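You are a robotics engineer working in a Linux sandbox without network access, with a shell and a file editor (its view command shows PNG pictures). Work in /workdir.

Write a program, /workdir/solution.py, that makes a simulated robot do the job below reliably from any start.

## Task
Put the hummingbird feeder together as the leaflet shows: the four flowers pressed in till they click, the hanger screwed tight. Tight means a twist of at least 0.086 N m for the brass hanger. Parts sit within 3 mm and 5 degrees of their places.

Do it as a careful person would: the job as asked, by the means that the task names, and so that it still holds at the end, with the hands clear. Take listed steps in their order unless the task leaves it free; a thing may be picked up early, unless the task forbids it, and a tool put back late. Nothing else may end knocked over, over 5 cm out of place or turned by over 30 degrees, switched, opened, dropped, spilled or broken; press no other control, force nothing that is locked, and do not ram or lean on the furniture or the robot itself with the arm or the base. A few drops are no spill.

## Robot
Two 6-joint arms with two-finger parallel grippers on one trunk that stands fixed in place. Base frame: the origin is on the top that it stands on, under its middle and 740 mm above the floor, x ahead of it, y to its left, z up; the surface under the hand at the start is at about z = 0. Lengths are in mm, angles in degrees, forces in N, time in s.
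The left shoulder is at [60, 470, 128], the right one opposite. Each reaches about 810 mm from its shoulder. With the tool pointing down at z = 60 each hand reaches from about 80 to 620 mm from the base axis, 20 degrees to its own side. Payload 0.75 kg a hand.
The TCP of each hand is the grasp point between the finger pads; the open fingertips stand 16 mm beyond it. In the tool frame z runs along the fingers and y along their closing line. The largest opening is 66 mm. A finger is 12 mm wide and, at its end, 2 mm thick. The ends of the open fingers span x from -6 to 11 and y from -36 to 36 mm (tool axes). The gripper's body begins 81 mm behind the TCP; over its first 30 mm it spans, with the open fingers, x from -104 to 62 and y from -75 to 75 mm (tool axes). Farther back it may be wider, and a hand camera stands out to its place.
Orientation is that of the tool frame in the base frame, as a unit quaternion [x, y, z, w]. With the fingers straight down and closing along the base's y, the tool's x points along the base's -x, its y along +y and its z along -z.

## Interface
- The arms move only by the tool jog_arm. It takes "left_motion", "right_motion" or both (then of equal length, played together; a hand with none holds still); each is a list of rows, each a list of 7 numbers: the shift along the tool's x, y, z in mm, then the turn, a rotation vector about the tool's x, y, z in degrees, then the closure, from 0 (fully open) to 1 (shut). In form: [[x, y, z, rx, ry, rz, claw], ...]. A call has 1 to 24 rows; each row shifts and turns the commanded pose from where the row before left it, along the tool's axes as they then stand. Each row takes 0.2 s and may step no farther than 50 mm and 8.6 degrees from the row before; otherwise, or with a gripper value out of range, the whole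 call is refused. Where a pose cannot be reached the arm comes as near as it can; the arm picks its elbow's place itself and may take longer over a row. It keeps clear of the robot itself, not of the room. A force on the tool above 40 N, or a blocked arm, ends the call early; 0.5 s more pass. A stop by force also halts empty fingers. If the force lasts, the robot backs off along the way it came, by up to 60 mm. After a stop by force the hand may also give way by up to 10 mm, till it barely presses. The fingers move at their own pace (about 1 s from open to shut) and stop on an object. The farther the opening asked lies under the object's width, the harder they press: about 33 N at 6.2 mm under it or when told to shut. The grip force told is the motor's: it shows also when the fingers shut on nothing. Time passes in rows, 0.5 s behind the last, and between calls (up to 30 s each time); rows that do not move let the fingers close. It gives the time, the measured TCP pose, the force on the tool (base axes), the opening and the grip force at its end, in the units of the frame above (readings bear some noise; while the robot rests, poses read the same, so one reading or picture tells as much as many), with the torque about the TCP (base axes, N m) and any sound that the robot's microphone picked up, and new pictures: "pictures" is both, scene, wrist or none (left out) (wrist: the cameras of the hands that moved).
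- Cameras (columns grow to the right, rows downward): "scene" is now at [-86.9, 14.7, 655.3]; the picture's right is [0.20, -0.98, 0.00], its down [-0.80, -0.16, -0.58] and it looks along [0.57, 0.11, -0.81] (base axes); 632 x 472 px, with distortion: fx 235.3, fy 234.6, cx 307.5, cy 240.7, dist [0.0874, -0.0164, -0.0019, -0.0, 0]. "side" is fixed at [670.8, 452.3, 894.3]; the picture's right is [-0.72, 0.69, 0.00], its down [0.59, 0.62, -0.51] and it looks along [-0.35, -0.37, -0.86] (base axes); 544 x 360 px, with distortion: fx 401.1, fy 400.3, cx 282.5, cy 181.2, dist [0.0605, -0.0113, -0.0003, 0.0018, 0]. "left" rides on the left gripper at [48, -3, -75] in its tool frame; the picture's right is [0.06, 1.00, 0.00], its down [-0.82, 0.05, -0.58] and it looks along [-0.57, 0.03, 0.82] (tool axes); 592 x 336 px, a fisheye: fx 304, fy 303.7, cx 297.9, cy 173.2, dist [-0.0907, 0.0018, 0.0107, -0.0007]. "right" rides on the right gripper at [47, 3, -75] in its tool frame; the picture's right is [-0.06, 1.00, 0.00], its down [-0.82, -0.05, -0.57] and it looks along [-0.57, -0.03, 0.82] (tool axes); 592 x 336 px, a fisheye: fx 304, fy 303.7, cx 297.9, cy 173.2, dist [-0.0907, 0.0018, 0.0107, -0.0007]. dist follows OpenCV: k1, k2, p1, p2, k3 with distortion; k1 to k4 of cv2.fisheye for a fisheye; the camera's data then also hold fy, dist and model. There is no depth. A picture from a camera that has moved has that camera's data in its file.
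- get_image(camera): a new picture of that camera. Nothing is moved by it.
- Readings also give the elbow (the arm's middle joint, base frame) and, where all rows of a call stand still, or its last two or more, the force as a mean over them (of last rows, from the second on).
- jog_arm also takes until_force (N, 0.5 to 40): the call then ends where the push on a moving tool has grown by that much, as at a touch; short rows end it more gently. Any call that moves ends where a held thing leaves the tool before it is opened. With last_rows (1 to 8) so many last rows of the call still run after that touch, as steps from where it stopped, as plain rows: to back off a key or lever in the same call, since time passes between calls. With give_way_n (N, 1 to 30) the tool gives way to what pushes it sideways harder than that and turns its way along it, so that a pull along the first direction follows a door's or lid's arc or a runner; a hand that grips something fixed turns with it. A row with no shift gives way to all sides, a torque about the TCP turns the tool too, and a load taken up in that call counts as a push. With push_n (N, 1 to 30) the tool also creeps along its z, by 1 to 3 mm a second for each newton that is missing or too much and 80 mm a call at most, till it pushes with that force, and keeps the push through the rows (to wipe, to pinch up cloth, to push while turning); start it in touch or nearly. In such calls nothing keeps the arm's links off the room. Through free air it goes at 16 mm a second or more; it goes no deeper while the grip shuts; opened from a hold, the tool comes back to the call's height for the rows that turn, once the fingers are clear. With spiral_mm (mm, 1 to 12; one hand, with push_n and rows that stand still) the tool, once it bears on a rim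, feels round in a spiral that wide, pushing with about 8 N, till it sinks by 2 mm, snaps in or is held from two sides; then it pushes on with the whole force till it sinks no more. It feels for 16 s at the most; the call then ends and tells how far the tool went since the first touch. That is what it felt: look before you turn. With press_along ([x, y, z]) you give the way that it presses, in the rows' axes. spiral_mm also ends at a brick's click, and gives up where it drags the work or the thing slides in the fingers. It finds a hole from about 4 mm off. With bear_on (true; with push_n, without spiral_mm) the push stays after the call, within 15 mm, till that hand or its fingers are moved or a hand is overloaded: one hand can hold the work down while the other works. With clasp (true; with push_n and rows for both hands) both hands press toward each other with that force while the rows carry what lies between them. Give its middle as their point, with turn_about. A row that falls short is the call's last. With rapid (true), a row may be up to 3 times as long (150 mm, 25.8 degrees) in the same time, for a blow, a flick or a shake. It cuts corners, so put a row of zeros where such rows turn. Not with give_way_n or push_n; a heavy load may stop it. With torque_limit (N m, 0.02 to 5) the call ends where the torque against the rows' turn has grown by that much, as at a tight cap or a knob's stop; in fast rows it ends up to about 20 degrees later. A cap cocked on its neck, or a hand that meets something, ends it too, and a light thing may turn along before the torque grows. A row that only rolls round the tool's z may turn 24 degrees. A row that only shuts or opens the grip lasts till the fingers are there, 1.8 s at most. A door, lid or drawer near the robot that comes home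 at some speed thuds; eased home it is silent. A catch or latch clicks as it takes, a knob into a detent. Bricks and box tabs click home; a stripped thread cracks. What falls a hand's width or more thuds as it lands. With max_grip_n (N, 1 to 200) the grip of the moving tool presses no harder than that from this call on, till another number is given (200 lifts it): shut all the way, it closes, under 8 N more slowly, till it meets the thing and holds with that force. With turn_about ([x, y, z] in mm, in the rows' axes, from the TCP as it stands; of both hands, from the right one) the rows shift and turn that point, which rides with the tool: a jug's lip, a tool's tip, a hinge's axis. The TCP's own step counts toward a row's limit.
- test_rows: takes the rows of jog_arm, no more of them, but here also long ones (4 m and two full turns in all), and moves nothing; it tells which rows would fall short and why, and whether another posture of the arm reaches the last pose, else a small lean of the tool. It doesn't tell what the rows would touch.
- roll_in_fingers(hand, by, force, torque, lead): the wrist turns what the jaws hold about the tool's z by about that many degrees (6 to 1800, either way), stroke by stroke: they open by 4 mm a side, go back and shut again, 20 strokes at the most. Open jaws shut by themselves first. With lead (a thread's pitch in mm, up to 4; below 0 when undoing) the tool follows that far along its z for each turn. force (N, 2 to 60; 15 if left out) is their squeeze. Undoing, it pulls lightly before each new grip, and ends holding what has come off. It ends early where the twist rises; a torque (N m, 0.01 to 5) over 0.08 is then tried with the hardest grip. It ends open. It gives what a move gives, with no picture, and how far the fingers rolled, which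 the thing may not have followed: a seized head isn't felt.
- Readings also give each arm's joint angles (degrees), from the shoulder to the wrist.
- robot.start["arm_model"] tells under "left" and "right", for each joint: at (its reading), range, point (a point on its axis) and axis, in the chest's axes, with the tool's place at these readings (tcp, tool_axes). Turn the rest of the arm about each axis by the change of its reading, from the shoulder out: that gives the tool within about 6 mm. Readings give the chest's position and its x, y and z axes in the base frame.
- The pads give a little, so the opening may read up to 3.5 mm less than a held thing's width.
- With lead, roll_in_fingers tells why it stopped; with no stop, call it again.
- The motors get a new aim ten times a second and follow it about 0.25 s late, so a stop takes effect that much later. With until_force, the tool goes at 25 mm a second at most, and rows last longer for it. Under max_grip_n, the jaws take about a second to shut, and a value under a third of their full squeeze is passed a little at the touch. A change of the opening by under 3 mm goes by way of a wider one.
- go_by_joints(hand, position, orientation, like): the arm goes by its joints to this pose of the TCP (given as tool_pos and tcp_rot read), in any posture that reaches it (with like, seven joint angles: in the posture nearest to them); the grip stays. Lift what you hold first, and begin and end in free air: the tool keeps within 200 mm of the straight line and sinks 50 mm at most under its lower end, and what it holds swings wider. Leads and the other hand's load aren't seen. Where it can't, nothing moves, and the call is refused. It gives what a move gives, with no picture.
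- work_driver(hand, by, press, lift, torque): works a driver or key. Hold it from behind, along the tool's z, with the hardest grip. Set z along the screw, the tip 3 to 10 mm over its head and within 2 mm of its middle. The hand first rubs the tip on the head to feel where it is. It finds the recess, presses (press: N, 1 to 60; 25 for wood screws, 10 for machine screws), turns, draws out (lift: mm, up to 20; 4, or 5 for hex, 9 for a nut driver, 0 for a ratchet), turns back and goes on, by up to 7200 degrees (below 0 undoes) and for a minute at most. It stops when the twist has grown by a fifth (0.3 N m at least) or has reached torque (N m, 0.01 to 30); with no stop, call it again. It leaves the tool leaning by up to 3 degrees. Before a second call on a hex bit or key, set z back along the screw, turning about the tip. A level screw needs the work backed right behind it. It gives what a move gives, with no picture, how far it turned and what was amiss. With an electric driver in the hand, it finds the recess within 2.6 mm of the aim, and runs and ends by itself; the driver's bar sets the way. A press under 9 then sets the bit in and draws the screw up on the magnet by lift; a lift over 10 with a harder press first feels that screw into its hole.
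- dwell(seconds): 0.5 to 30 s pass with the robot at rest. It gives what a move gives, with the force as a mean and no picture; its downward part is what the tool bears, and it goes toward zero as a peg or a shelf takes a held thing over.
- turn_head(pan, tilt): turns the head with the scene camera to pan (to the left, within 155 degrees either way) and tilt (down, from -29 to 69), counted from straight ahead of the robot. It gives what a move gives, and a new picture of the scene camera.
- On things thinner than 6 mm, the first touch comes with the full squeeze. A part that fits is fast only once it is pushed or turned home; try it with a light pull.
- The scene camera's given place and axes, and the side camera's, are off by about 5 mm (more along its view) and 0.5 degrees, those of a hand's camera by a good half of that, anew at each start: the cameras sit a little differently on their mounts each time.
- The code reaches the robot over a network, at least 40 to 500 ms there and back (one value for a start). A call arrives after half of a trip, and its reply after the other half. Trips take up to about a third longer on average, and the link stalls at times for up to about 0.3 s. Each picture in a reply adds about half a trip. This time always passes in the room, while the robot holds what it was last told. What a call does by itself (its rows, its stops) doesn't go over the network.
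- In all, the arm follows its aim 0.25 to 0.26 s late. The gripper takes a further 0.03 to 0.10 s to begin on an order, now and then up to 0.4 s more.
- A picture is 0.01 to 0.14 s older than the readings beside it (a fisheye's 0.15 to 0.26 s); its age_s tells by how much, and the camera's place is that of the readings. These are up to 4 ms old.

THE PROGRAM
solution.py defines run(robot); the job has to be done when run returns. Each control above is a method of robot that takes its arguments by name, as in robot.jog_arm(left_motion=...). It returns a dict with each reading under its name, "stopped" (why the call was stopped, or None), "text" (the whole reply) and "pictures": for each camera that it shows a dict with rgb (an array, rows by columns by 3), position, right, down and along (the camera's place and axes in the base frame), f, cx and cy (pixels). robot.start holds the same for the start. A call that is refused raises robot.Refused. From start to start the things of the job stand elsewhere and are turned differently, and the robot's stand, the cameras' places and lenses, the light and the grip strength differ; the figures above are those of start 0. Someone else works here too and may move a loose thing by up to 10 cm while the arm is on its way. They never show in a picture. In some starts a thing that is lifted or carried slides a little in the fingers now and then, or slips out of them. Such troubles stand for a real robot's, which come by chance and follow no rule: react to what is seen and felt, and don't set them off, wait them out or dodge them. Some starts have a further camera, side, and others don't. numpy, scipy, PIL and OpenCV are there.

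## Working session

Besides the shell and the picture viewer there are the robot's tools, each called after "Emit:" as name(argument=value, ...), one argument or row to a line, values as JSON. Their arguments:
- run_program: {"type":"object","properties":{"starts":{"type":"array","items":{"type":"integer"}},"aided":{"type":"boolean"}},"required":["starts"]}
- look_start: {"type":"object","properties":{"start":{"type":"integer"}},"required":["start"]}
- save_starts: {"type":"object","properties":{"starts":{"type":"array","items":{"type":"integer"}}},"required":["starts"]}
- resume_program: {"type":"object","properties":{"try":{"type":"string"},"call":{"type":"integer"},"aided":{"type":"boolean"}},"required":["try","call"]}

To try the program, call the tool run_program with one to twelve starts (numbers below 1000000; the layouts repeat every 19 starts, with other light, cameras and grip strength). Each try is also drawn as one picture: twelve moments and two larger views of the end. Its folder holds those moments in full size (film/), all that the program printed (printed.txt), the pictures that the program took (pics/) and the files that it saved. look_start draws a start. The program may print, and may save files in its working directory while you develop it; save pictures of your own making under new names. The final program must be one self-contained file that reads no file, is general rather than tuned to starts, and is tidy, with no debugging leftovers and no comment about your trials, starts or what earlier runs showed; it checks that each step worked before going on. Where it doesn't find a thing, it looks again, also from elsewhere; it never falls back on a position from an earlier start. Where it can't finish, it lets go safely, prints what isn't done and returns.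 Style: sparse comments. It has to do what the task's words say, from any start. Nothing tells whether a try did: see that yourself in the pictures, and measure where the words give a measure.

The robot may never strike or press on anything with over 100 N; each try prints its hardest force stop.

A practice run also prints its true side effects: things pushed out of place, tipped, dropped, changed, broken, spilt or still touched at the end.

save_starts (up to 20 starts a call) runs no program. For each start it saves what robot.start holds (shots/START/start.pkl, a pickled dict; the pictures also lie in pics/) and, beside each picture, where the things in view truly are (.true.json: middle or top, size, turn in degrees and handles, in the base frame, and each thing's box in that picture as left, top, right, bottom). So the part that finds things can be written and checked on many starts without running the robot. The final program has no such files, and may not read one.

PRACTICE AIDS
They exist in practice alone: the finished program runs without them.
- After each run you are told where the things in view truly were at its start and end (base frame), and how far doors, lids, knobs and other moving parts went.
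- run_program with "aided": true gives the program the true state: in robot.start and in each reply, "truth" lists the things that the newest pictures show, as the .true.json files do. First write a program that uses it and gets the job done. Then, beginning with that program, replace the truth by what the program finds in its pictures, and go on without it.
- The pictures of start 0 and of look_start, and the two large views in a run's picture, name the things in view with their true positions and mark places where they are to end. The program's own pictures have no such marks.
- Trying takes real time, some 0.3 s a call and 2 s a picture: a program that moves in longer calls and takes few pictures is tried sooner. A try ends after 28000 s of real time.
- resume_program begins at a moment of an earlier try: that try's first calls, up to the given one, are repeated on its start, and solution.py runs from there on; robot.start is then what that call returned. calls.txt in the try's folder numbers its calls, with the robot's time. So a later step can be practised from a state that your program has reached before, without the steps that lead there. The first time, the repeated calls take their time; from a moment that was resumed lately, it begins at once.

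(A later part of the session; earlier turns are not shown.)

```bash
cd /workdir && cat src/a_geom.py src/c_parts.py
```

```text
"""Assembles the hummingbird feeder: cover, four flowers, ant guard cup, brass hanger."""
import copy
from dataclasses import dataclass

import cv2
import numpy as np
from scipy import ndimage
from scipy.spatial import cKDTree
from scipy.spatial.transform import Rotation

EX, EY, UP = np.eye(3)
LEVEL = EX + EY
SKEW = np.cross(np.eye(3), np.eye(3)[:, None]).reshape(3, 9)


class Setback(Exception):
    """A step did not go as planned; the job looks round again and replans."""


# ---------------------------------------------------------------- geometry

def norm(v):
    return np.sqrt(np.square(v).sum(axis=-1))


def unit(v):
    return np.asarray(v, float) / (norm(v)[..., None] + 1e-30)


def apply(R, v):
    return (R @ np.asarray(v, float)[..., None])[..., 0]


def transpose(R):
    return np.swapaxes(R, -1, -2)


def turn(axis, degrees):
    K = (unit(axis) @ SKEW).reshape(np.shape(axis)[:-1] + (3, 3))
    a = np.radians(degrees)[..., None, None]
    return np.eye(3) + np.sin(a) * K + (1 - np.cos(a)) * (K @ K)


def exp(rotvec):
    return turn(rotvec, np.degrees(norm(rotvec)))


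def log(R):
    return Rotation.from_matrix(np.array(R)).as_rotvec()


def arccos(cosine):
    return np.degrees(np.arccos(np.clip(cosine, -1, 1)))


def angle(a, b):
    return arccos((unit(a) * unit(b)).sum(axis=-1))


def swing(a, b):
    """The smallest rotation that takes direction a to direction b."""
    return turn(np.cross(a, unit(b) + [1e-9, 2e-9, 0]), angle(a, b))


def heading(v):
    return np.degrees(np.arctan2(v[..., 1], v[..., 0]))


def wrap(degrees, period=360):
    return (degrees + period / 2) % period - period / 2


def excess(value, limit=0):
    return np.maximum(value - limit, 0)


def combinations(*values):
    return [grid.ravel() for grid in np.meshgrid(*values, indexing='ij')]


class Pose:
    """A rigid pose, or a batch of them."""

    def __init__(self, p=(0, 0, 0), R=np.eye(3)):
        self.p, self.R = np.asarray(p, float), np.asarray(R, float)
        if self.p.shape[:-1] != self.R.shape[:-2]:
            batch = np.broadcast_shapes(self.p.shape[:-1], self.R.shape[:-2])
            self.p, self.R = np.broadcast_to(self.p, batch + (3,)), np.broadcast_to(self.R, batch + (3, 3))

    def __len__(self):
        return len(self.p)

    def __getitem__(self, index):
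        return Pose(self.p[index], self.R[index])

    def __mul__(self, other):
        return Pose(apply(self.R, other.p) + self.p, self.R @ other.R)

    def __call__(self, points):
        points = np.asarray(points, float)
        return points @ transpose(self.R) + (self.p[..., None, :] if points.ndim > 1 else self.p)

    def inv(self):
        return Pose(-apply(transpose(self.R), self.p), transpose(self.R))

    def shifted(self, by):
        return Pose(self.p + by, self.R)

    def backed(self, by):
        return self.shifted(-by * self.axis)

    def error_to(self, other):
        return np.concatenate([other.p - self.p, log(other.R @ transpose(self.R))], axis=-1)

    def moved(self, step):
        return Pose(self.p + step[..., :3], exp(step[..., 3:]) @ self.R)

    @property
    def axis(self):
        return self.R[..., 2]

    @property
    def yaw(self):
        return heading(self.R[..., 0])

    @property
    def tilt(self):
        return angle(self.axis, UP)


def upright(p, yaw):
    return Pose(p, turn(UP, yaw))


def circle(r, z=0.0, n=48):
    a = np.arange(n) * 2 * np.pi / n
    return np.c_[r * np.cos(a), r * np.sin(a), np.full(n, z)]


def lathe(*profile, n=48):
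    return np.vstack([circle(r, z, n) for r, z in profile])


def rod(a, b, n):
    return np.linspace(np.array(a, float), np.array(b, float), n)


def lattice(xs, ys, zs):
    return np.stack(combinations(xs, ys, zs), axis=-1).astype(float)


# ---------------------------------------------------------------- parts

@dataclass(eq=False)
class Grip:
    """A way to pinch a part on its axis, with the closing line square to that axis."""
    height: float       # on the part's axis
    pinch: tuple        # where that point lies in the tool frame
    width: float
    opening: float
    leans: tuple        # least and greatest angle between the tool and the part's axis
    cost: float = 0
    yaw: float = None   # of the hand against the part, where the part is not round there


@dataclass(eq=False)
class Kind:
    name: str
    shape: Shape
    outline: list       # (radius, height) of discs that wrap it
    footprint: tuple    # radii between which it shows its colour from above
    marks: tuple        # heights at which it shows most of that colour
    period: float       # it looks the same when turned by this
    grips: list
    tilts: tuple = (0,)     # at which it can rest; it is only ever laid down at the first two
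    count: int = 1
    mouth: float = 0    # its height above the table where it first meets the feeder
    seat: float = 0     # and where it ends
    max_lean: float = 40

    def __post_init__(self):
        self.radius = max(radius for radius, _ in self.outline)
        self.holds = [(grip, lean) for grip in self.grips for lean in range(grip.leans[0], grip.leans[1] + 1, 5)]

    def resting(self, point, tilt, yaw, spin=90):
        """Its pose with its middle over that point of a surface."""
        R = turn(UP, yaw) @ turn(EY, tilt) @ turn(UP, spin)
        return Pose(point - R @ self.shape.middle * LEVEL - min((self.shape.points @ R[2]).min(), 0) * UP, R)


@dataclass(eq=False)
class Thing:
    kind: Kind
    pose: Pose
    place: int = None   # its number in the calibration

    def __post_init__(self):
        self.shape = self.kind.shape


PLATE_TOP, BOARD_TOP = 12.5, 16.0
BOARD_HALF = np.array([105.0, 65.0])
PORTS = circle(47.9, 0, 4)
PERCH = circle(91.9, 13, 300)
SPOKE = rod([76, 0, 13], [88, 0, 13], 8)
PETAL = np.vstack([Pose([7.54, 0, 23.3], turn(EY, -5.3))(lathe((1, -0.67), (1, 0.67), n=32) * [7.22, 7.35, 1]),
                   circle(10.2, 18.2, 20)[[-2, -1, 0, 1, 2]], [[0, 0, 18.2], [0, 0, 22.25]]])
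BOARD = Shape('wood', [lattice([-1, 1], [-1, 1], [0, 1]) * [*BOARD_HALF, BOARD_TOP]])

BASIN = Kind('basin',
             Shape('red', drum=(75, 32), inset=Shape('yellow', [lathe((2.55, 49), (2.55, 77.8), n=16)]),
                   tubes=[(PERCH, 2.4)] + [(SPOKE @ turn(UP, 60 * k), 3.03) for k in range(6)]),
             outline=[(70, 0), (95, 15), (75, 31), (5, 78)], footprint=(86, 98), marks=(12,), period=60,
             grips=[Grip(63, (3, 0, 8), 5.5, 30, (-15, 30))])
COVER = Kind('cover',
             Shape('red', [lathe((73.4, 0), (74.8, 10.6), (72.4, PLATE_TOP), n=120), lathe((16.7, 11), (16.7, 28.7))],
                   rims=[(0, 0, 28.7, 3.65, -1)] + [(x, y, PLATE_TOP, 5.5, -1) for x, y, _ in PORTS]),
             outline=[(75, 0), (75, PLATE_TOP), (17, 28)], footprint=(0, 70), marks=(12,), period=90,
             grips=[Grip(22, (3, 0, 9), 33, 56, (-15, 15))], mouth=68, seat=19.6)
FLOWER = Kind('flower',
              Shape('yellow', [lathe((2.6, 0), (4.44, 2.36), (4.73, 9.1), n=24), lathe((10.1, 9.1), (10.05, 19), n=32)]
                    + [PETAL @ turn(UP, 72 * k) for k in range(5)], rims=[(0, 0, 20.4, 2.7, -1)]),
              outline=[(5, 0), (10, 9), (15, 19), (15, 24)], footprint=(0, 11), marks=(16,), period=72,
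              grips=[Grip(21.5, (3, 0, 10), 27, 46, (-90, 90)), Grip(21.5, (3.5, 0, 12.5), 27, 46, (-10, 10), cost=8),
                     Grip(12.5, (3.5, 0, 12.5), 20, 36, (105, 255))],
              tilts=(0, 74, 51, 180), count=4, mouth=32, seat=23)
CUP = Kind('ant guard cup',
           Shape('green', [lathe((20, 0), (23.8, 22))],
                 rims=[(0, 0, 22, 20.5, -1), (0, 0, 22, 7.5, 1), (0, 0, 22, 3.45, -1)]),
           outline=[(21, 0), (24, 22)], footprint=(0, 20), marks=(14,), period=20,
           grips=[Grip(15, (3, 0, 9), 45, 66, (-180, 175))], tilts=(0, 80, 180), mouth=77.5, seat=48.3)
RING = Grip(66, (0, 0, -4), 4.7, 36, (-30, 30), yaw=0)
HANGER = Kind('hanger',
              Shape('yellow', [lathe((9.1, 0), (9.1, 20.9), (2.14, 25.2), n=32)],
                    [(circle(14.9, 0, 120)[:, [0, 2, 1]] + 66.1 * UP, 2.43),
                     (rod([0, 0, 25.2], [0, 0, 51.2], 32), 2.14)],
                    top=[lathe((9.4, 20.9), (2.14, 25.2), n=32)]),
              outline=[(9, 0), (9, 25), (5, 42), (17, 66), (12, 83)], footprint=(0, 8), marks=(12, 66), period=180,
              grips=[RING, Grip(35, (3.5, 0, 12), 4.3, 30, (-135, -45), yaw=90),
                     Grip(34, (3.5, 0, 12), 4.3, 30, (55, 135), yaw=90)],
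              tilts=(0, 96), mouth=77.5, seat=70.3, max_lean=0)
FINGERTIPS = Grip(23, (3.7, 0, 16), 0, 10, (0, 0))
STEPS = (COVER, FLOWER, CUP, HANGER)
COVER_ON_BASIN = Shape('red', COVER.shape.hulls, [(PERCH - COVER.seat * UP, 2.4)], COVER.shape.rims, (75, PLATE_TOP),
                       Shape('yellow', [BASIN.shape.inset.points - COVER.seat * UP]))


def turned_right(view, kind, found):
    """The fit of the basin or the cover, turned onto its spokes or ports if they show clearly somewhere else."""
    if kind is BASIN:
        spokes = np.vstack([circle(r, 14, 6) for r in (79, 82, 85, 87)])
        red, other = np.vstack([spokes, spokes]), np.vstack([spokes @ turn(UP, 5), spokes @ turn(UP, -5)])
    elif kind is COVER:
        red, other = ((PORTS[:, None] + circle(r, PLATE_TOP, 12)).reshape(-1, 3) for r in (7.5, 3.5))
    else:
        return found
    spins = np.arange(-kind.period / 2, kind.period / 2, 1.5)
    red, other = (view.project((found.pose * Pose(R=turn(UP, spins)))(points)) for points in (red, other))
    step = np.clip(view.sample(view.channel('red'), red) - view.sample(view.channel('red'), other), -0.1, 0.1)
    clarity = (step * view.shows(red) * view.shows(other)).sum(axis=1)
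    if clarity.max() < 0.5 + 1.3 * clarity[abs(spins) < 2].max():
        return found
    return fit(view, found.shape, found.pose * upright([0, 0, 0], spins[np.argmax(clarity)]), reach=6, spin=3)


def locate(view, thing, radius, shift=0, **options):
    """The thing's fit near where it was; if that is poor, the best one within that radius."""
    guess = thing.pose.shifted(shift)
    found = fit(view, thing.shape, guess, **options)
    if found.good(0.8):
        return found
    spins = range(0, 180, 15) if thing.kind is HANGER and guess.tilt < 20 else [0]
    guesses = [guess * upright([0, 0, 0], spin) for spin in spins]
    return max(found, search(view, thing.shape, guesses, radius, **options), key=Fit.merit)


def guesses_toward(view, kind, point, tilt, support, any_spin):
    """Poses of that tilt in which the part, at about that height, would show its colour toward the point."""
    eye, spins = view.pose.p, np.arange(0, kind.period, 22.5)
    if tilt % 180:
        turns = zip(*combinations(np.arange(0, 360, 22.5), spins[::2] if kind is FLOWER or any_spin else 90))
    else:
        turns = ((0, spin) for spin in spins)
    return [pose.shifted(eye + (point - eye) * (mark[2] - eye[2]) / (point[2] - eye[2]) - mark)
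            for pose in (kind.resting(support * UP, tilt, yaw, spin) for yaw, spin in turns)
            for mark in pose(np.outer(kind.marks, UP))]


def recognise(view, kinds, point, room, fallen):
    """The (kind, fit) that best explains the colour seen toward that point, if any does.

    What has fallen may lean on other things in any way."""
    best, best_score = None, 0.25
    for kind in kinds:
        big = kind.radius > 50
        trials = [(tilt, support, False) for tilt in kind.tilts for support in room.supports(point, 45)]
        if fallen and kind is not BASIN and room.touches(Pose(point), balls(-10 * UP, kind.radius + 40)):
            trials += [(tilt, 15, True) for tilt in range(0, 50 if big else 181, 20)]
        for tilt, support, leaning in trials:
            guesses = guesses_toward(view, kind, point, tilt, support, leaning)
            found = search(view, kind.shape, guesses, 30 if big else 12, keep=10 if tilt % 180 else 3, yaw=12,
                           tilt=12 if leaning else 8 if big else 2, slack=(15, 15, 15 if big or leaning else 2))
            score = found.share * (1 if kind is BASIN else view.overlap(kind.shape, found.pose)) - 0.1 * leaning
            if leaning:
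                lowest = found.pose(kind.shape.points)[:, 2].min()
                rests = room.touches(found.pose, balls(kind.shape.points, 12)) and lowest > -8
            else:
                rests = support in room.supports(found.pose(kind.shape.middle), 3)
            if found.good(0.6, 30) and score > best_score and rests:
                best, best_score = (kind, turned_right(view, kind, found)), score
    return best
```

```bash
cd /workdir && cat src/d_arm.py; cat t49.py
```

```text
# ---------------------------------------------------------------- arms

# By joint, in degrees: how far friction lets it trail its aim, how far it sags at full stretch, how far it may misread.
BAND = np.array([0.25, 0.14, 0.19, 0.05, 0.05, 0.23])
SAG = np.array([0.0, 1.55, 0.7, 0.3, 0.27, 0.0])
BIAS_SPREAD = np.array([1.2, 0.8, 0.8, 3.0, 2.0, 2.5])
STIFFNESS = np.array([43, 265, 227, 10.4, 37, 10.4]) * 1e3 * np.radians(1) ** 2
OPENING = 66.0
SIGHT = unit([-0.42, 0, 0.89])

# One finger in the tool frame, with y counted from its pad: the corners of its tip, then those of its root.
FINGER = np.array([[-1.2, 0, 16], [8.7, 0, 16], [8.7, 1.83, 16], [-1.2, 1.83, 16],
                   [-28.85, 7.7, -60], [17, 7.7, -40], [19.75, 26.65, -40], [-28.85, 26.65, -60]])
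KNUCKLE = lathe((10.6, 4), (10.6, 29), n=24)[:, [0, 2, 1]] + [14, 0, -46]


def hand_turn(yaw, lean=0.0):
    """Fingers down with the camera facing the way of yaw; lean swings the tips that way too."""
    return turn(UP, yaw) @ turn(EY, 180 - lean)


def both_fingers(points, width):
    return [(points + width / 2 * EY) * [1, side, 1] for side in (1, -1)]


def fingers(width):
    return Shape('dark', both_fingers(FINGER, width) + both_fingers(KNUCKLE, width))


def balls(points, radius):
    points = np.reshape(points, (-1, 3))
    return np.c_[points, np.full(len(points), radius)]


def hand_balls(*widths):
    """Balls (x, y, z, radius) that outline the hand at these openings."""
    edges = FINGER[:4] + np.reshape([0, 0.08, 0.17, 0.3, 0.5, 0.75, 1], (-1, 1, 1)) * (FINGER[4:] - FINGER[:4])
    body = [balls(lattice(np.linspace(-104, 62, 8), np.linspace(-75, 75, 7), -81), 10), balls([48, 0, -75], 27),
            balls(lattice(np.linspace(-104, 62, 4), np.linspace(-75, 75, 4), -125), 14), balls([0, 0, -190], 55)]
    return np.vstack(body + [balls(both_fingers(edges, width), 0) for width in widths]
                     + [balls(both_fingers(KNUCKLE.mean(axis=0), width), 16) for width in widths])


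class Chain:
    """Nominal kinematics of one arm, with all joints at zero when it points straight up."""

    def __init__(self, model, chest):
        points = np.array(model['point']) + chest
        self.shoulder = points[1]
        upper, fore = points[3] - points[1], points[5] - points[3]
        self.bend = angle(upper, UP) * np.sign(upper[:2] @ (upper + fore)[:2]) - model['at'][1]
        self.upper, self.fore, self.hand = norm(upper), norm(fore), norm(np.array(model['tcp']) + chest - points[5])
        self.low, self.high = np.delete(model['range'], 2, axis=0).T
        self.low[2] = self.bend + 3

    def frames(self, q):
        q = np.moveaxis(q, -1, 0)
        R1 = turn(UP, q[0])
        R3 = R1 @ turn(EY, q[1] + q[2])
        R5 = R3 @ turn(UP, q[3]) @ turn(EY, q[4])
        elbow = self.shoulder + self.upper * (R1 @ turn(EY, q[1] + self.bend))[..., 2]
        wrist = elbow + self.fore * R3[..., 2]
        axes = [UP, R1[..., 1], R1[..., 1], R3[..., 2], R5[..., 1], R5[..., 2]]
        points = [self.shoulder, self.shoulder, elbow, wrist, wrist, wrist]
        return Pose(wrist + self.hand * R5[..., 2], R5 @ turn(UP, q[5])), axes, points

    def pose(self, q):
        return self.frames(q)[0]

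    def jacobian(self, q, point):
        _, axes, points = self.frames(q)
        return np.radians(np.c_[np.cross(axes, point - np.array(points)), axes].T)

    def sag(self, q):
        pose, axes, points = self.frames(q)
        links = (points[1], points[2], 0.8, 2), (points[2], points[3], 0.9, 4), (points[3], pose.p, 0.9, 6)
        load = sum(mass * np.cross(axes, (root + end) / 2 - np.array(points))[:, 2] * (np.arange(6) < joints)
                   for root, end, mass, joints in links)
        return SAG * load / [1, 1160, 495, 90, 90, 1]

    def band(self, q):
        return BAND + 0.5 * abs(self.sag(q))

    def joints(self, pose, roll_near=0.0):
        """Joint angles for the pose; out of reach, those that point the stretched arm at it."""
        wrist = pose.p - self.hand * pose.axis - self.shoulder
        a, b, d = self.upper, self.fore, norm(wrist)
        swivel = heading(wrist)
        lift = angle(wrist, UP) - arccos((a * a + d * d - b * b) / (2 * a * d)) - self.bend
        elbow = arccos((d * d - a * a - b * b) / (2 * a * b)) + self.bend
        W = transpose(turn(UP, swivel) @ turn(EY, lift + elbow)) @ pose.R
        roll = roll_near + wrap(180 - heading(W[..., 2, :]) - roll_near)
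        return np.stack([swivel, lift, elbow, heading(W[..., 2]), angle(W[..., 2], UP), roll], axis=-1)

    def allows(self, q, margin=0):
        return ((q > self.low + margin) & (q < self.high - margin)).all(axis=-1)

    def strain(self, pose):
        """A cost that grows toward the arm's limits and is infinite beyond."""
        q = self.joints(pose)
        cost = ((q[..., 3] / 60) ** 2 + (q[..., 5] / 100) ** 2 + (excess(45, q[..., 4]) / 12) ** 2
                + (excess(self.bend + 45, q[..., 2]) / 10) ** 2)
        return np.where(self.allows(q, np.array([20, 4, 21, 55, 7, 15])) & (q[..., 4] > 15), cost, np.inf)

    def within_reach(self, pose):
        wrist = pose.p - self.hand * pose.axis - self.shoulder
        reach = np.sqrt(excess((self.upper + self.fore - 6) ** 2, wrist[..., 2] ** 2))
        return pose.shifted(-unit(wrist * LEVEL) * excess(norm(wrist * LEVEL), reach)[..., None])


class Arm:
    """One arm. q is what its joints read, aim what they were told, and bias how far they truly lie from q."""

    def __init__(self, robot, side, both):
        self.robot, self.side, self.both = robot, side, both
        self.chain = Chain(robot.start['arm_model'][side], np.array(robot.start['chest position']))
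        self.home = Pose(self.chain.shoulder + [240, 0, 100], hand_turn(0))
        self.bias, self.trim, self.play = np.zeros((3, 6))
        self.opening, self.clicks = OPENING, 0
        self.held = self.grip = self.in_hand = None
        self.read(robot.start)
        self.aim, self.in_step = self.q + self.chain.sag(self.q), False
        self.told_mount = self.mount = self.chain.pose(self.q).inv() * View(robot.start['pictures'][side]).pose

    def read(self, reply):
        tool = Pose(reply[self.side + '_tool_pos'], Rotation.from_quat(reply[self.side + '_tcp_rot']).as_matrix())
        self.q = self.chain.joints(tool)
        self.width = reply[self.side + '_grip_width']
        self.twist = -tool.axis @ reply[self.side + '_torque']

    def take(self, reply):
        heard = str(reply.get('heard'))
        self.clicks += heard.count('snap') - heard.count('pop')
        for arm in self.both:
            arm.read(reply)

    @property
    def pose(self):
        return self.chain.pose(self.q + self.bias)

    @property
    def holding(self):
        return self.opening == 0 and self.width > max(2, self.grip.width - 12)

    def balls(self):
        """The outline of the hand and what it holds, in the tool frame."""
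        load = [balls(self.in_hand(lathe(*self.held.kind.outline, n=16)), 0)] if self.held else []
        return np.vstack([hand_balls(max(self.width, self.opening))] + load)

    def rows_to(self, aim):
        rolls = np.array_equal(aim[:5], self.aim[:5])
        for n in range(1, 200):
            poses = self.chain.pose(np.linspace(self.aim, aim, n + 1))
            steps = poses[:-1].inv() * poses[1:]
            turns = np.degrees(log(steps.R))
            if norm(steps.p).max() < 42 and norm(turns).max() < (20 if rolls else 8):
                return np.c_[steps.p, turns].round(4).tolist()

    def send(self, aims, wait=2):
        """Runs the command through these joint angles, then lets some rows pass."""
        rows = []
        for aim in aims:
            rows += self.rows_to(aim)
            self.play, self.aim = self.within_band(self.play + aim - self.aim, aim), aim
        rows = [row + [1 - self.opening / OPENING] for row in rows + [[0] * 6] * wait]
        for first in range(0, len(rows), 24):
            reply = self.robot.jog_arm(**{self.side + '_motion': rows[first:first + 24]})
            self.take(reply)
            if reply['stopped'] or 'out of reach' in reply['text']:
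                self.aim = self.q + self.chain.sag(self.q) * ('now the measured one' not in reply['text'])
                self.in_step = False
                raise Setback(f"the {self.side} arm stopped: {reply['stopped'] or 'out of reach'}")

    def within_band(self, play, q):
        return np.clip(play, -self.chain.band(q), self.chain.band(q))

    def resting_aim(self, q):
        return q + self.trim + self.chain.sag(q)

    def follow(self, path, wait=2, learn=True):
        """Leads the joints along the path, ahead of their friction and sag."""
        aims, play, last = [], self.play, self.q
        for q in path - self.bias:
            moved = abs(q - last) > 0.04
            play, last = np.where(moved, self.chain.band(q) * np.sign(q - last), play), np.where(moved, q, last)
            aims.append(self.resting_aim(q) + play)
        self.send(aims, wait)
        if learn:
            self.trim = self.trim + 0.5 * np.clip(path[-1] - self.bias - self.q, -0.8, 0.8)

    def line(self, pose, step=10, wait=2, learn=True):
        error = self.pose.error_to(pose)
        n = int(max(norm(error[:3]) / step, np.degrees(norm(error[3:])) / 5)) + 1
        path = self.chain.joints(self.pose.moved(np.linspace(0, error, n + 1)[1:]), self.q[5])
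        if not self.chain.allows(path - self.bias).all() or abs(path[-1, 3] - self.q[3]) > 120:
            raise Setback(f'the {self.side} arm cannot reach')
        self.follow(path, wait, learn)

    def settle(self, pose, within):
        for leniency in (1, 1, 1.4, 1.8, 2.2, 2.6):
            error = self.pose.error_to(pose)
            if norm(error[:3]) < within * leniency and np.degrees(norm(error[3:])) < 2 * leniency:
                break
            self.line(pose)

    def turn_joints(self, change, rows=1):
        """Turns only these joints, so that the others stay stuck where they are."""
        slack = (self.chain.band(self.aim) * np.sign(change) - self.play) * (change != 0)
        self.send(np.linspace(self.aim + slack, self.aim + slack + change, rows + 1)[1:])

    def nudge(self, point, shift):
        """Shifts a point that rides with the hand sideways by the two light wrist joints, which stick least."""
        goal, local = point + shift, self.pose.inv()(point)
        for _ in range(3):
            point = self.pose(local)
            if norm((goal - point)[:2]) < 0.3:
                break
            J = self.chain.jacobian(self.q + self.bias, point)[:2, 3:5]
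            self.turn_joints(np.r_[0, 0, 0, np.linalg.solve(J.T @ J + 0.1 * np.eye(2), J.T @ (goal - point)[:2]), 0])

    def dip_per_degree(self, point):
        return self.chain.jacobian(self.q + self.bias, point)[:3, 1]

    def dip(self, point, depth):
        self.turn_joints(np.r_[0, -depth / self.dip_per_degree(point)[2], 0, 0, 0, 0], rows=4)

    def pushing_aim(self, q, force):
        """The aim that makes the hand at q press straight down with that force."""
        return self.resting_aim(q) - force * self.chain.jacobian(q, self.chain.pose(q).p)[2] / STIFFNESS

    def press(self, force):
        self.send(np.linspace(self.aim, self.pushing_aim(self.q, force), 4)[1:], wait=1)

    def open(self, width):
        self.opening = width
        self.send([], wait=1)

    def go_home_by_joints(self):
        """Also makes the command known again after a stop."""
        aim = self.chain.joints(self.home)
        self.take(self.robot.go_by_joints(hand=self.side, position=self.home.p.tolist(),
                                          orientation=Rotation.from_matrix(self.home.R).as_quat().tolist(),
                                          like=np.insert(aim, 2, 0).tolist()))
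        self.aim, self.trim, self.in_step = aim, np.zeros(6), True
        self.play = self.within_band(aim - self.resting_aim(self.q), aim)

    def look(self):
        view = View(self.robot.get_image(camera=self.side)['pictures'][self.side])
        view.q, view.pose = self.q, self.pose * self.mount
        return view.without([(fingers(self.width), self.pose)])

    def find_fingers(self):
        """Sets the camera's place on the hand by where it sees the open fingers."""
        view = View(self.robot.get_image(camera=self.side)['pictures'][self.side])
        view.pose = self.told_mount
        view.hidden[:] = 255
        view.hidden[:215, 90:-90] = view.hidden[:300, 200:-200] = 0
        found = fit(view, fingers(self.width), Pose(), reach=24, slack=3, tilt=0.3, spin=0.3)
        if found.good():
            self.mount = found.pose.inv() * self.told_mount


class Calibration:
    """Learns both arms' joint biases from their views of big parts that stand on the table."""

    def __init__(self, arms):
        self.arms, self.places, self.sights = arms, [], []
        for arm in arms:
            arm.bias = np.zeros(6)

    def add(self, thing, sights):
        """Takes (arm, view, fit) triples of one moment; False if they contradict the earlier ones and are left out."""
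        seen, kept = sights[0][2].pose, len(self.sights)
        if thing.place is None or norm((seen.p - thing.pose.p)[:2]) > 25:
            thing.place = len(self.places)
            self.places.append(np.array([*seen.p[:2], seen.yaw]))
        middle = Pose(thing.shape.middle)
        for arm, view, found in sights:
            weight = np.linalg.inv(found.spread(view) + np.diag(np.square([0.5] * 3 + [0.003] * 3)))
            in_hand = arm.mount * view.pose.inv() * found.pose * middle
            self.sights.append((arm, view.q, in_hand, middle, weight, thing.place))
        agreed = self.solve() < 250
        if not agreed:
            del self.sights[kept:]
            self.solve()
        for arm, view, _ in sights:
            view.pose = arm.chain.pose(view.q + arm.bias) * arm.mount
        return agreed

    def pose(self, place):
        return upright([*self.places[place][:2], 0], self.places[place][2])

    def solve(self):
        """Gives the worst view's squared misfit."""
        n = 12 + 3 * len(self.places)
        for _ in range(5):
            H, g, worst = np.diag(np.r_[np.tile(BIAS_SPREAD, 2) ** -2.0, np.full(n - 12, 1e-6)]), np.zeros(n), 0
            g[:12] = -H[:12, :12] @ np.concatenate([arm.bias for arm in self.arms])
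            for arm, q, in_hand, middle, weight, place in self.sights:
                seen = arm.chain.pose(q + arm.bias) * in_hand
                error = seen.error_to(self.pose(place) * middle)
                J = np.zeros((6, n))
                first = 6 * self.arms.index(arm)
                J[:, first:first + 6] = arm.chain.jacobian(q + arm.bias, seen.p)
                J[[0, 1, 5], 12 + 3 * place + np.arange(3)] = -1, -1, -np.radians(1)
                misfit = error @ weight @ error
                weighted = J.T @ weight / np.sqrt(1 + misfit / 20)
                H, g, worst = H + weighted @ J, g + weighted @ error, max(worst, misfit)
            step = np.linalg.solve(H, g)
            for k, arm in enumerate(self.arms):
                arm.bias = arm.bias + step[6 * k:6 * k + 6]
            self.places = [place + move for place, move in zip(self.places, step[12:].reshape(-1, 3))]
        return worst
from dev import *
d='runs/020_start3036'; L=pickle.load(open(d+'/log.pkl','rb'))
arms=[]
for side in ('left','right'):
    a=Arm.__new__(Arm); a.side=side; a.chain=Chain(L['start']['arm_model'][side],np.array(L['start']['chest position'])); arms.append(a)
room=Room(arms); room.board=upright([487.4,-123.3,0],96); ims=[]
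for n in (14,99,101,103,105,107):
    v,hand=logged_view(L,n); o=dict(slack=(8,8,.3),tilt=.2,spin=2)
    fs=fit(v,BOARD,room.board,**o),search(v,BOARD,[room.board],20,**o),search(v,BOARD,[room.board],40,**o),fit(v,BOARD,upright([464,-117,0],95),**o)
    print(n,[(f.pose.p[:2].round(1).tolist(),round(f.pose.yaw),round(f.share,2),f.count) for f in fs]); room.refit_board(v)
    ims.append(draw(v,BOARD,max(fs,key=Fit.merit).pose,500))
cv2.imwrite('v/s.png',np.vstack([np.hstack(ims[:3]),np.hstack(ims[3:])]))
P=Planner(room); f=Thing(FLOWER,Pose(**[x for x in L['pics'][99]['fits'] if x[0]=='flower'][0][1])); room.loose=[f]; print(f.pose.p,heading(f.pose.axis))
for b in (room.board,upright([464,-117,0],95),None):
    room.board=b
    for dar in (0,15):
        P.daring=dar; c,h=P.ways(f,f.pose); print(b and b.p,dar,[(k,FLOWER.holds[i][0].height,FLOWER.holds[i][1],round(c[k,i])) for k,i in zip(*np.nonzero(np.isfinite(c)))])
```

```bash
cd /workdir && cat src/b_vision.py
```

```text
# ---------------------------------------------------------------- pictures

# Linear colour measures; the least of them falls off where a part of that colour ends.
CHANNELS = {'red': [(1, -1, 0)], 'green': [(-0.5, 1, -0.5)], 'yellow': [(-0.3, 1, -0.85), (0.45, 0, -0.45)],
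            'wood': [(1, 0, -1)], 'dark': [(-0.2, -0.3, -0.5)]}
FIXED = 0.02


def disc(size):
    return cv2.getStructuringElement(cv2.MORPH_ELLIPSE, (size, size))


def large_patches(mask, area):
    _, labels, stats, _ = cv2.connectedComponentsWithStats(np.uint8(mask))
    large = stats[:, cv2.CC_STAT_AREA] > area
    large[0] = False
    return np.uint8(large[labels])


class View:
    """A picture with its camera's pose, and a mask of the pixels that tell nothing."""

    def __init__(self, picture):
        self.rgb = picture['rgb'].astype(np.float32)
        self.f = np.array([picture['f'], picture.get('fy', picture['f'])])
        self.centre = np.array([picture['cx'], picture['cy']])
        self.dist = np.r_[picture.get('dist', []), np.zeros(5)][:5]
        self.fisheye = picture.get('model') == 'fisheye'
        axes = np.array([picture['right'], picture['down'], picture['along']]).T
        self.pose = Pose(picture['position'], exp(log(axes)))
        self.light = float(np.percentile(self.rgb.max(axis=2), 80))
        top, low = self.rgb.max(axis=2), self.rgb.min(axis=2)
        dark = np.uint8((top < 0.42 * self.light) & (top - low < 0.06 * self.light + 0.12 * top))
        self.robot = large_patches(cv2.morphologyEx(dark, cv2.MORPH_OPEN, disc(3)), 1500) * np.uint8(255)
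        self.hidden = np.zeros_like(self.robot)
        self.cache = {}

    def project(self, points):
        return self.pixels(self.pose.inv()(points))

    def pixels(self, rays):
        x, y, z = np.moveaxis(rays, -1, 0)
        k = self.dist
        if self.fisheye:
            r = np.hypot(x, y) + 1e-12
            t = np.minimum(np.arctan2(r, z), 1.6)
            s = t * np.polyval([k[3], k[2], k[1], k[0], 1], t * t) / r
            return np.stack([x * s, y * s], -1) * self.f + self.centre
        z = np.maximum(z, 1e-3)
        x, y = x / z, y / z
        r2 = np.minimum(x * x + y * y, 3)
        s = np.polyval([k[4], k[1], k[0], 1], r2)
        return np.stack([x * s + 2 * k[2] * x * y + k[3] * (r2 + 2 * x * x),
                         y * s + 2 * k[3] * x * y + k[2] * (r2 + 2 * y * y)], -1) * self.f + self.centre

    def channel(self, colour):
        if colour not in self.cache:
            self.cache[colour] = np.min([self.rgb @ np.float32(mix) for mix in CHANNELS[colour]], axis=0) / self.light
        return self.cache[colour]

    def mask(self, colour):
        """255 where the picture has that colour; brass counts as yellow."""
        if (colour, 'mask') not in self.cache:
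            r, g, b = np.moveaxis(np.log(cv2.GaussianBlur(self.rgb, (0, 0), 0.6) + 0.05 * self.light), -1, 0)
            if colour == 'red':
                thin = cv2.morphologyEx(r - g, cv2.MORPH_TOPHAT, disc(7))
                found = (r - g > 0.25 + 2 * np.maximum(g - b, (b - g) / 2)) | (thin > 0.13) & (r > g) & (g - b < 0.04)
            elif colour == 'green':
                found = (g - r > 0.15) & (g - b > 0.1)
            elif colour == 'yellow':
                found = (g - b > 0.2) & (g - b > 1.6 * (r - g) + 0.15) & (r - g > -0.12)
            else:
                found = (r - b > 0.2) & (r - g > 0.05) & (g - b > 0.05)
            self.cache[colour, 'mask'] = np.uint8(found) * np.uint8(255)
        return self.cache[colour, 'mask']

    def distances(self, colour):
        """Each pixel's distance from the nearest border of that colour."""
        if (colour, 'distance') not in self.cache:
            border = cv2.morphologyEx(self.mask(colour), cv2.MORPH_GRADIENT, np.ones((2, 2)))
            self.cache[colour, 'distance'] = cv2.distanceTransform(~border, cv2.DIST_L2, 3)
        return self.cache[colour, 'distance']

    @staticmethod
    def sample(image, uv, outside=0):
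        uv = np.float32(uv).reshape(len(uv), -1, 2)
        values = cv2.remap(image, uv, None, cv2.INTER_LINEAR, borderMode=cv2.BORDER_CONSTANT, borderValue=outside)
        return values[:, 0] if uv.shape[1] == 1 else values

    def shows(self, uv):
        return self.sample(self.hidden, uv, outside=255) == 0

    def silhouette(self, shape, pose, margin=0):
        mask = np.zeros_like(self.hidden)
        for hull in shape.solids:
            corners = cv2.convexHull(np.int32(np.clip(self.project(pose(hull)), -3000, 3000) * 8))
            cv2.fillConvexPoly(mask, corners, 255, shift=3)
        for line, radius in shape.tubes:
            line = pose(line)
            width = 2 * radius * self.f[0] / norm(line - self.pose.p).mean()
            corners = np.int32(np.clip(self.project(line), -3000, 3000) * 8)
            cv2.polylines(mask, [corners], False, 255, int(np.clip(width, 1, 99)), shift=3)
        return cv2.dilate(mask, disc(2 * margin + 1))

    def overlap(self, shape, pose):
        """How well the model's silhouette and the patch of its colour cover each other, from 0 to 1."""
        model = self.silhouette(shape, pose) & ~self.hidden & ~self.robot
        patch = self.mask(shape.colour) & self.silhouette(shape, pose, 8) & ~self.hidden
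        return np.count_nonzero(model & patch) / (np.count_nonzero(model | patch) + 1)

    def without(self, things, margin=2):
        """The same view with these (shape, pose) pairs masked out."""
        view = copy.copy(self)
        for shape, pose in things:
            view.hidden = view.hidden | self.silhouette(shape, pose, margin)
        return view

    def without_robot(self):
        view = copy.copy(self)
        view.hidden = self.hidden | cv2.dilate(self.robot, disc(5))
        return view


class Shape:
    """A part's model: convex pieces and tubes give its outline, rims are round edges within it.

    A drum (radius, height) hides the tubes behind it; an inset is a piece of another colour.
    Of a polished part only the top keeps its colour when seen from above."""

    def __init__(self, colour, hulls=(), tubes=(), rims=(), drum=None, inset=None, top=None):
        self.colour, self.hulls, self.tubes, self.rims = colour, list(hulls), list(tubes), list(rims)
        self.drum, self.inset, self.top = drum, inset, top
        self.solids = self.hulls + (inset.hulls if inset else [])
        if drum:
            self.solids.append(lathe((drum[0], 0), drum))
        self.points = np.vstack(self.solids + [line for line, _ in self.tubes])
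        self.middle = (self.points.min(axis=0) + self.points.max(axis=0)) / 2
        self.radius = norm(self.points[:, :2]).max()

    def behind_drum(self, points, eye):
        radius, height = self.drum or (0, 0)
        sight = eye - points
        top = np.clip((height - points[:, 2]) / np.maximum(sight[:, 2], 1e-6), 0, 1)
        nearest = np.clip(-(points * sight)[:, :2].sum(axis=1) / norm(sight[:, :2]) ** 2, 0, top)
        return norm((points + nearest[:, None] * sight)[:, :2]) < radius

    def shows_top_only(self, eye):
        return self.top and angle(eye - self.top[0][0] * UP, UP) < 28

    def edges(self, eye, step):
        """Edge points seen from the eye, about step radians apart, and their outward normals."""
        look = swing(UP, self.middle - eye)
        found, fences = [], []
        for hull in self.top if self.shows_top_only(eye) else self.hulls:
            local = (hull - eye) @ look
            corners = hull[cv2.convexHull(np.float32(1e3 * local[:, :2] / local[:, 2:]), returnPoints=False)[:, 0]]
            after = np.roll(corners, -1, axis=0)
            normals = np.cross(unit(after - eye), unit(corners - eye))
            ends = np.cumsum(norm(normals))
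            at = np.arange(step / 2, ends[-1], step)
            k = np.searchsorted(ends, at)
            back = ((ends[k] - at) / norm(normals)[k])[:, None]
            fences.append(unit(normals))
            found.append((after[k] + back * (corners[k] - after[k]), fences[-1][k]))
        for line, radius in self.tubes:
            sights = unit(line - eye)
            side = unit(np.cross(np.gradient(line, axis=0), sights))
            walked = np.cumsum(norm(np.gradient(sights, axis=0))) // step
            spaced = (np.diff(walked, prepend=-1) > 0) & ~self.behind_drum(line, eye)
            found += [((line + radius * s)[spaced], s[spaced]) for s in (side, -side)]
        points, normals = (np.vstack(x) for x in zip(*found))
        beside = unit(unit(points - eye) + np.reshape([0.15, 1], (2, 1, 1)) * step * normals)
        free = np.ones(len(points), bool)
        for fence in fences:
            free &= (beside @ fence.T).max(axis=2).min(axis=0) > 0
        for line, radius in self.tubes:
            free &= (beside @ unit(line - eye).T < np.cos(radius / norm(line - eye))).all(axis=(0, 2))
        found = [(points[free], normals[free])]
        for x, y, z, radius, outward in self.rims:
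            if eye[2] - z > 0.3 * norm(eye - [x, y, z]):
                radial = circle(1, n=max(10, int(2 * np.pi * radius / norm(eye - [x, y, z]) / step)))
                ring = [x, y, z] + radius * radial
                found.append((ring, outward * unit(np.cross(np.cross(UP, radial), eye - ring))))
        return tuple(np.vstack(x) for x in zip(*found))


def match_edges(view, shape, pose, reach):
    """Visible model edge points, their normals, and how many pixels off the picture has them (nan if nowhere)."""
    camera = pose.inv() * view.pose
    f = view.f[0]
    points, normals = shape.edges(camera.p, 3 / f)
    offsets = np.arange(-reach - 2.5, reach + 2.6, 0.5)
    if not len(points):
        return points, normals, np.zeros(0)
    uv = view.pixels((unit(points - camera.p)[:, None] + normals[:, None] * offsets[:, None] / f) @ camera.R)
    blind = ~view.shows(uv)
    seen = ~blind[:, len(offsets) // 2 - 3:len(offsets) // 2 + 4].any(axis=1)
    profile = view.sample(view.channel(shape.colour), uv)
    drop = np.zeros_like(profile)
    drop[:, 2:-2] = profile[:, :-4] - profile[:, 4:]
    usable = ~ndimage.maximum_filter1d(blind, 7, axis=1) & (abs(offsets) <= reach)
    if shape.colour != 'dark':
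        seen &= view.sample(view.robot, uv[:, len(offsets) // 2 - 3]) < 128
        coloured = view.sample(view.mask(shape.colour), uv) > 60
        usable &= np.roll(ndimage.maximum_filter1d(coloured, 7, axis=1), 2, axis=1)
    usable &= drop >= ndimage.maximum_filter1d(drop, 3, axis=1)
    best = np.argmax(drop * usable / (1 + (offsets / reach) ** 2), axis=1)
    rows = np.arange(len(best))
    near = np.clip(best[:, None] + np.arange(-3, 4), 0, len(offsets) - 1)
    weight = np.maximum(drop[rows[:, None], near] - 0.5 * drop[rows, best][:, None], 0) + 1e-9
    off = (weight * offsets[near]).sum(axis=1) / weight.sum(axis=1)
    off[~usable[rows, best] | (drop[rows, best] < 0.03)] = np.nan
    return points[seen], normals[seen], off[seen]


class Fit:
    """A fitted pose, with the number and the share of the model's edge points that the pictures bear out."""

    def __init__(self, shape, pose, share=0.0, count=0, info=None):
        self.shape, self.pose, self.share, self.count, self.info = shape, pose, share, count, info

    def good(self, share=0.55, count=20):
        return self.share >= share and self.count >= count

    def merit(self):
        return self.share * self.count

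    def spread(self, view):
        """Its covariance about the part's middle; edges seen a little off tell most on distance and tilt."""
        sight = self.pose(self.shape.middle) - view.pose.p
        pixel = norm(sight) / view.f[0]
        doubt = (0.2 + 8 * (1 - self.share) ** 2 + bool(self.shape.top)) * pixel / self.shape.radius
        floor = np.diag(np.square([0.2 * pixel] * 3 + [2 * doubt] * 3))
        floor[:3, :3] += np.outer(sight, sight) * doubt ** 2
        return np.linalg.inv(self.info + np.diag([1e-4] * 3 + [1] * 3)) + floor


def fit(view, shape, guess, reach=10, slack=15, tilt=6, spin=30, yaw=0):
    """Moves the model from the guess onto the view's edges.

    Reach is in pixels and slack in mm; tilt, spin (about its axis) and yaw (about the vertical) are in degrees."""
    slack = np.ones(3) * slack
    top_only = bool(guess.tilt < 45 and shape.shows_top_only(guess.inv()(view.pose.p)))
    if top_only:
        slack[2] = tilt = FIXED
    freedoms = np.radians(np.vstack([tilt * np.eye(3), spin * guess.axis, yaw * UP]))
    prior = np.zeros((6, 6))
    prior[:3, :3] = np.diag(1 / np.square(slack))
    prior[3:, 3:] = np.linalg.inv(freedoms.T @ freedoms)
    centre, back = Pose(shape.middle), Pose(-shape.middle)
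    pose = start = guess * centre
    for span in [r for r in (24, 24, 16, 10, 10, 6, 4) if r <= reach] + [3, 2, 2]:
        rows = []
        for piece in filter(None, (shape, shape.inset)):
            points, normals, off = match_edges(view, piece, pose * back, span)
            arms, normals = (points - shape.middle) @ pose.R.T, normals @ pose.R.T
            scale = view.f[0] / norm(arms + pose.p - view.pose.p)
            rows.append(np.c_[np.c_[normals, np.cross(arms, normals)] * scale[:, None], off])
        rows = np.vstack(rows)
        matched = rows[np.isfinite(rows[:, 6])]
        if len(matched) < 8:
            return Fit(shape, guess)
        J, off = matched[:, :6], matched[:, 6]
        move, noise = np.zeros(6), max(0.5, span / 4)
        for scale in (2, 1, 0.7, 0.5):
            weight = 1 / (1 + ((off - J @ move) / (scale * span / 2.5)) ** 2) ** 2 / noise ** 2
            info = J.T @ (J * weight[:, None])
            move = np.linalg.solve(info + prior, J.T @ (weight * off) + prior @ pose.error_to(start))
        pose = pose.moved(move)
    count = int((abs(off - J @ move) < 1).sum())
    return Fit(shape, pose * back, count / len(rows), count, info + top_only * prior)


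def search(view, shape, guesses, radius, keep=3, **options):
    """The best fit from the likeliest of these guesses, each tried at level shifts up to that radius."""
    ranked = []
    for guess in guesses:
        eye = guess.inv()(view.pose.p)
        scale = norm(eye - shape.middle) / view.f[0]
        points = guess(shape.edges(eye, 3 / view.f[0])[0])
        points = points[::len(points) // 70 + 1]
        pitch = max(2.5 * scale, radius / 14)
        ticks = np.arange(-int(radius / pitch), int(radius / pitch) + 1) * pitch
        shifts = lattice(ticks, ticks, 0)
        shifts = shifts[norm(shifts) <= radius]
        uv = view.project(points + shifts[:, None])
        cost = np.minimum(view.sample(view.distances(shape.colour), uv) / (2 * pitch / scale), 1)
        cost = np.where(view.shows(uv), cost, 0.6).mean(axis=1) + 0.05 * norm(shifts) / (radius + 1)
        ranked.append((cost.min(), guess.shifted(shifts[np.argmin(cost)]), pitch / scale))
    ranked.sort(key=lambda entry: entry[0])
    fits = [fit(view, shape, guess, reach=max(6, 2.5 * pitch), **options) for _, guess, pitch in ranked[:keep]]
    return max(fits, key=Fit.merit)
```

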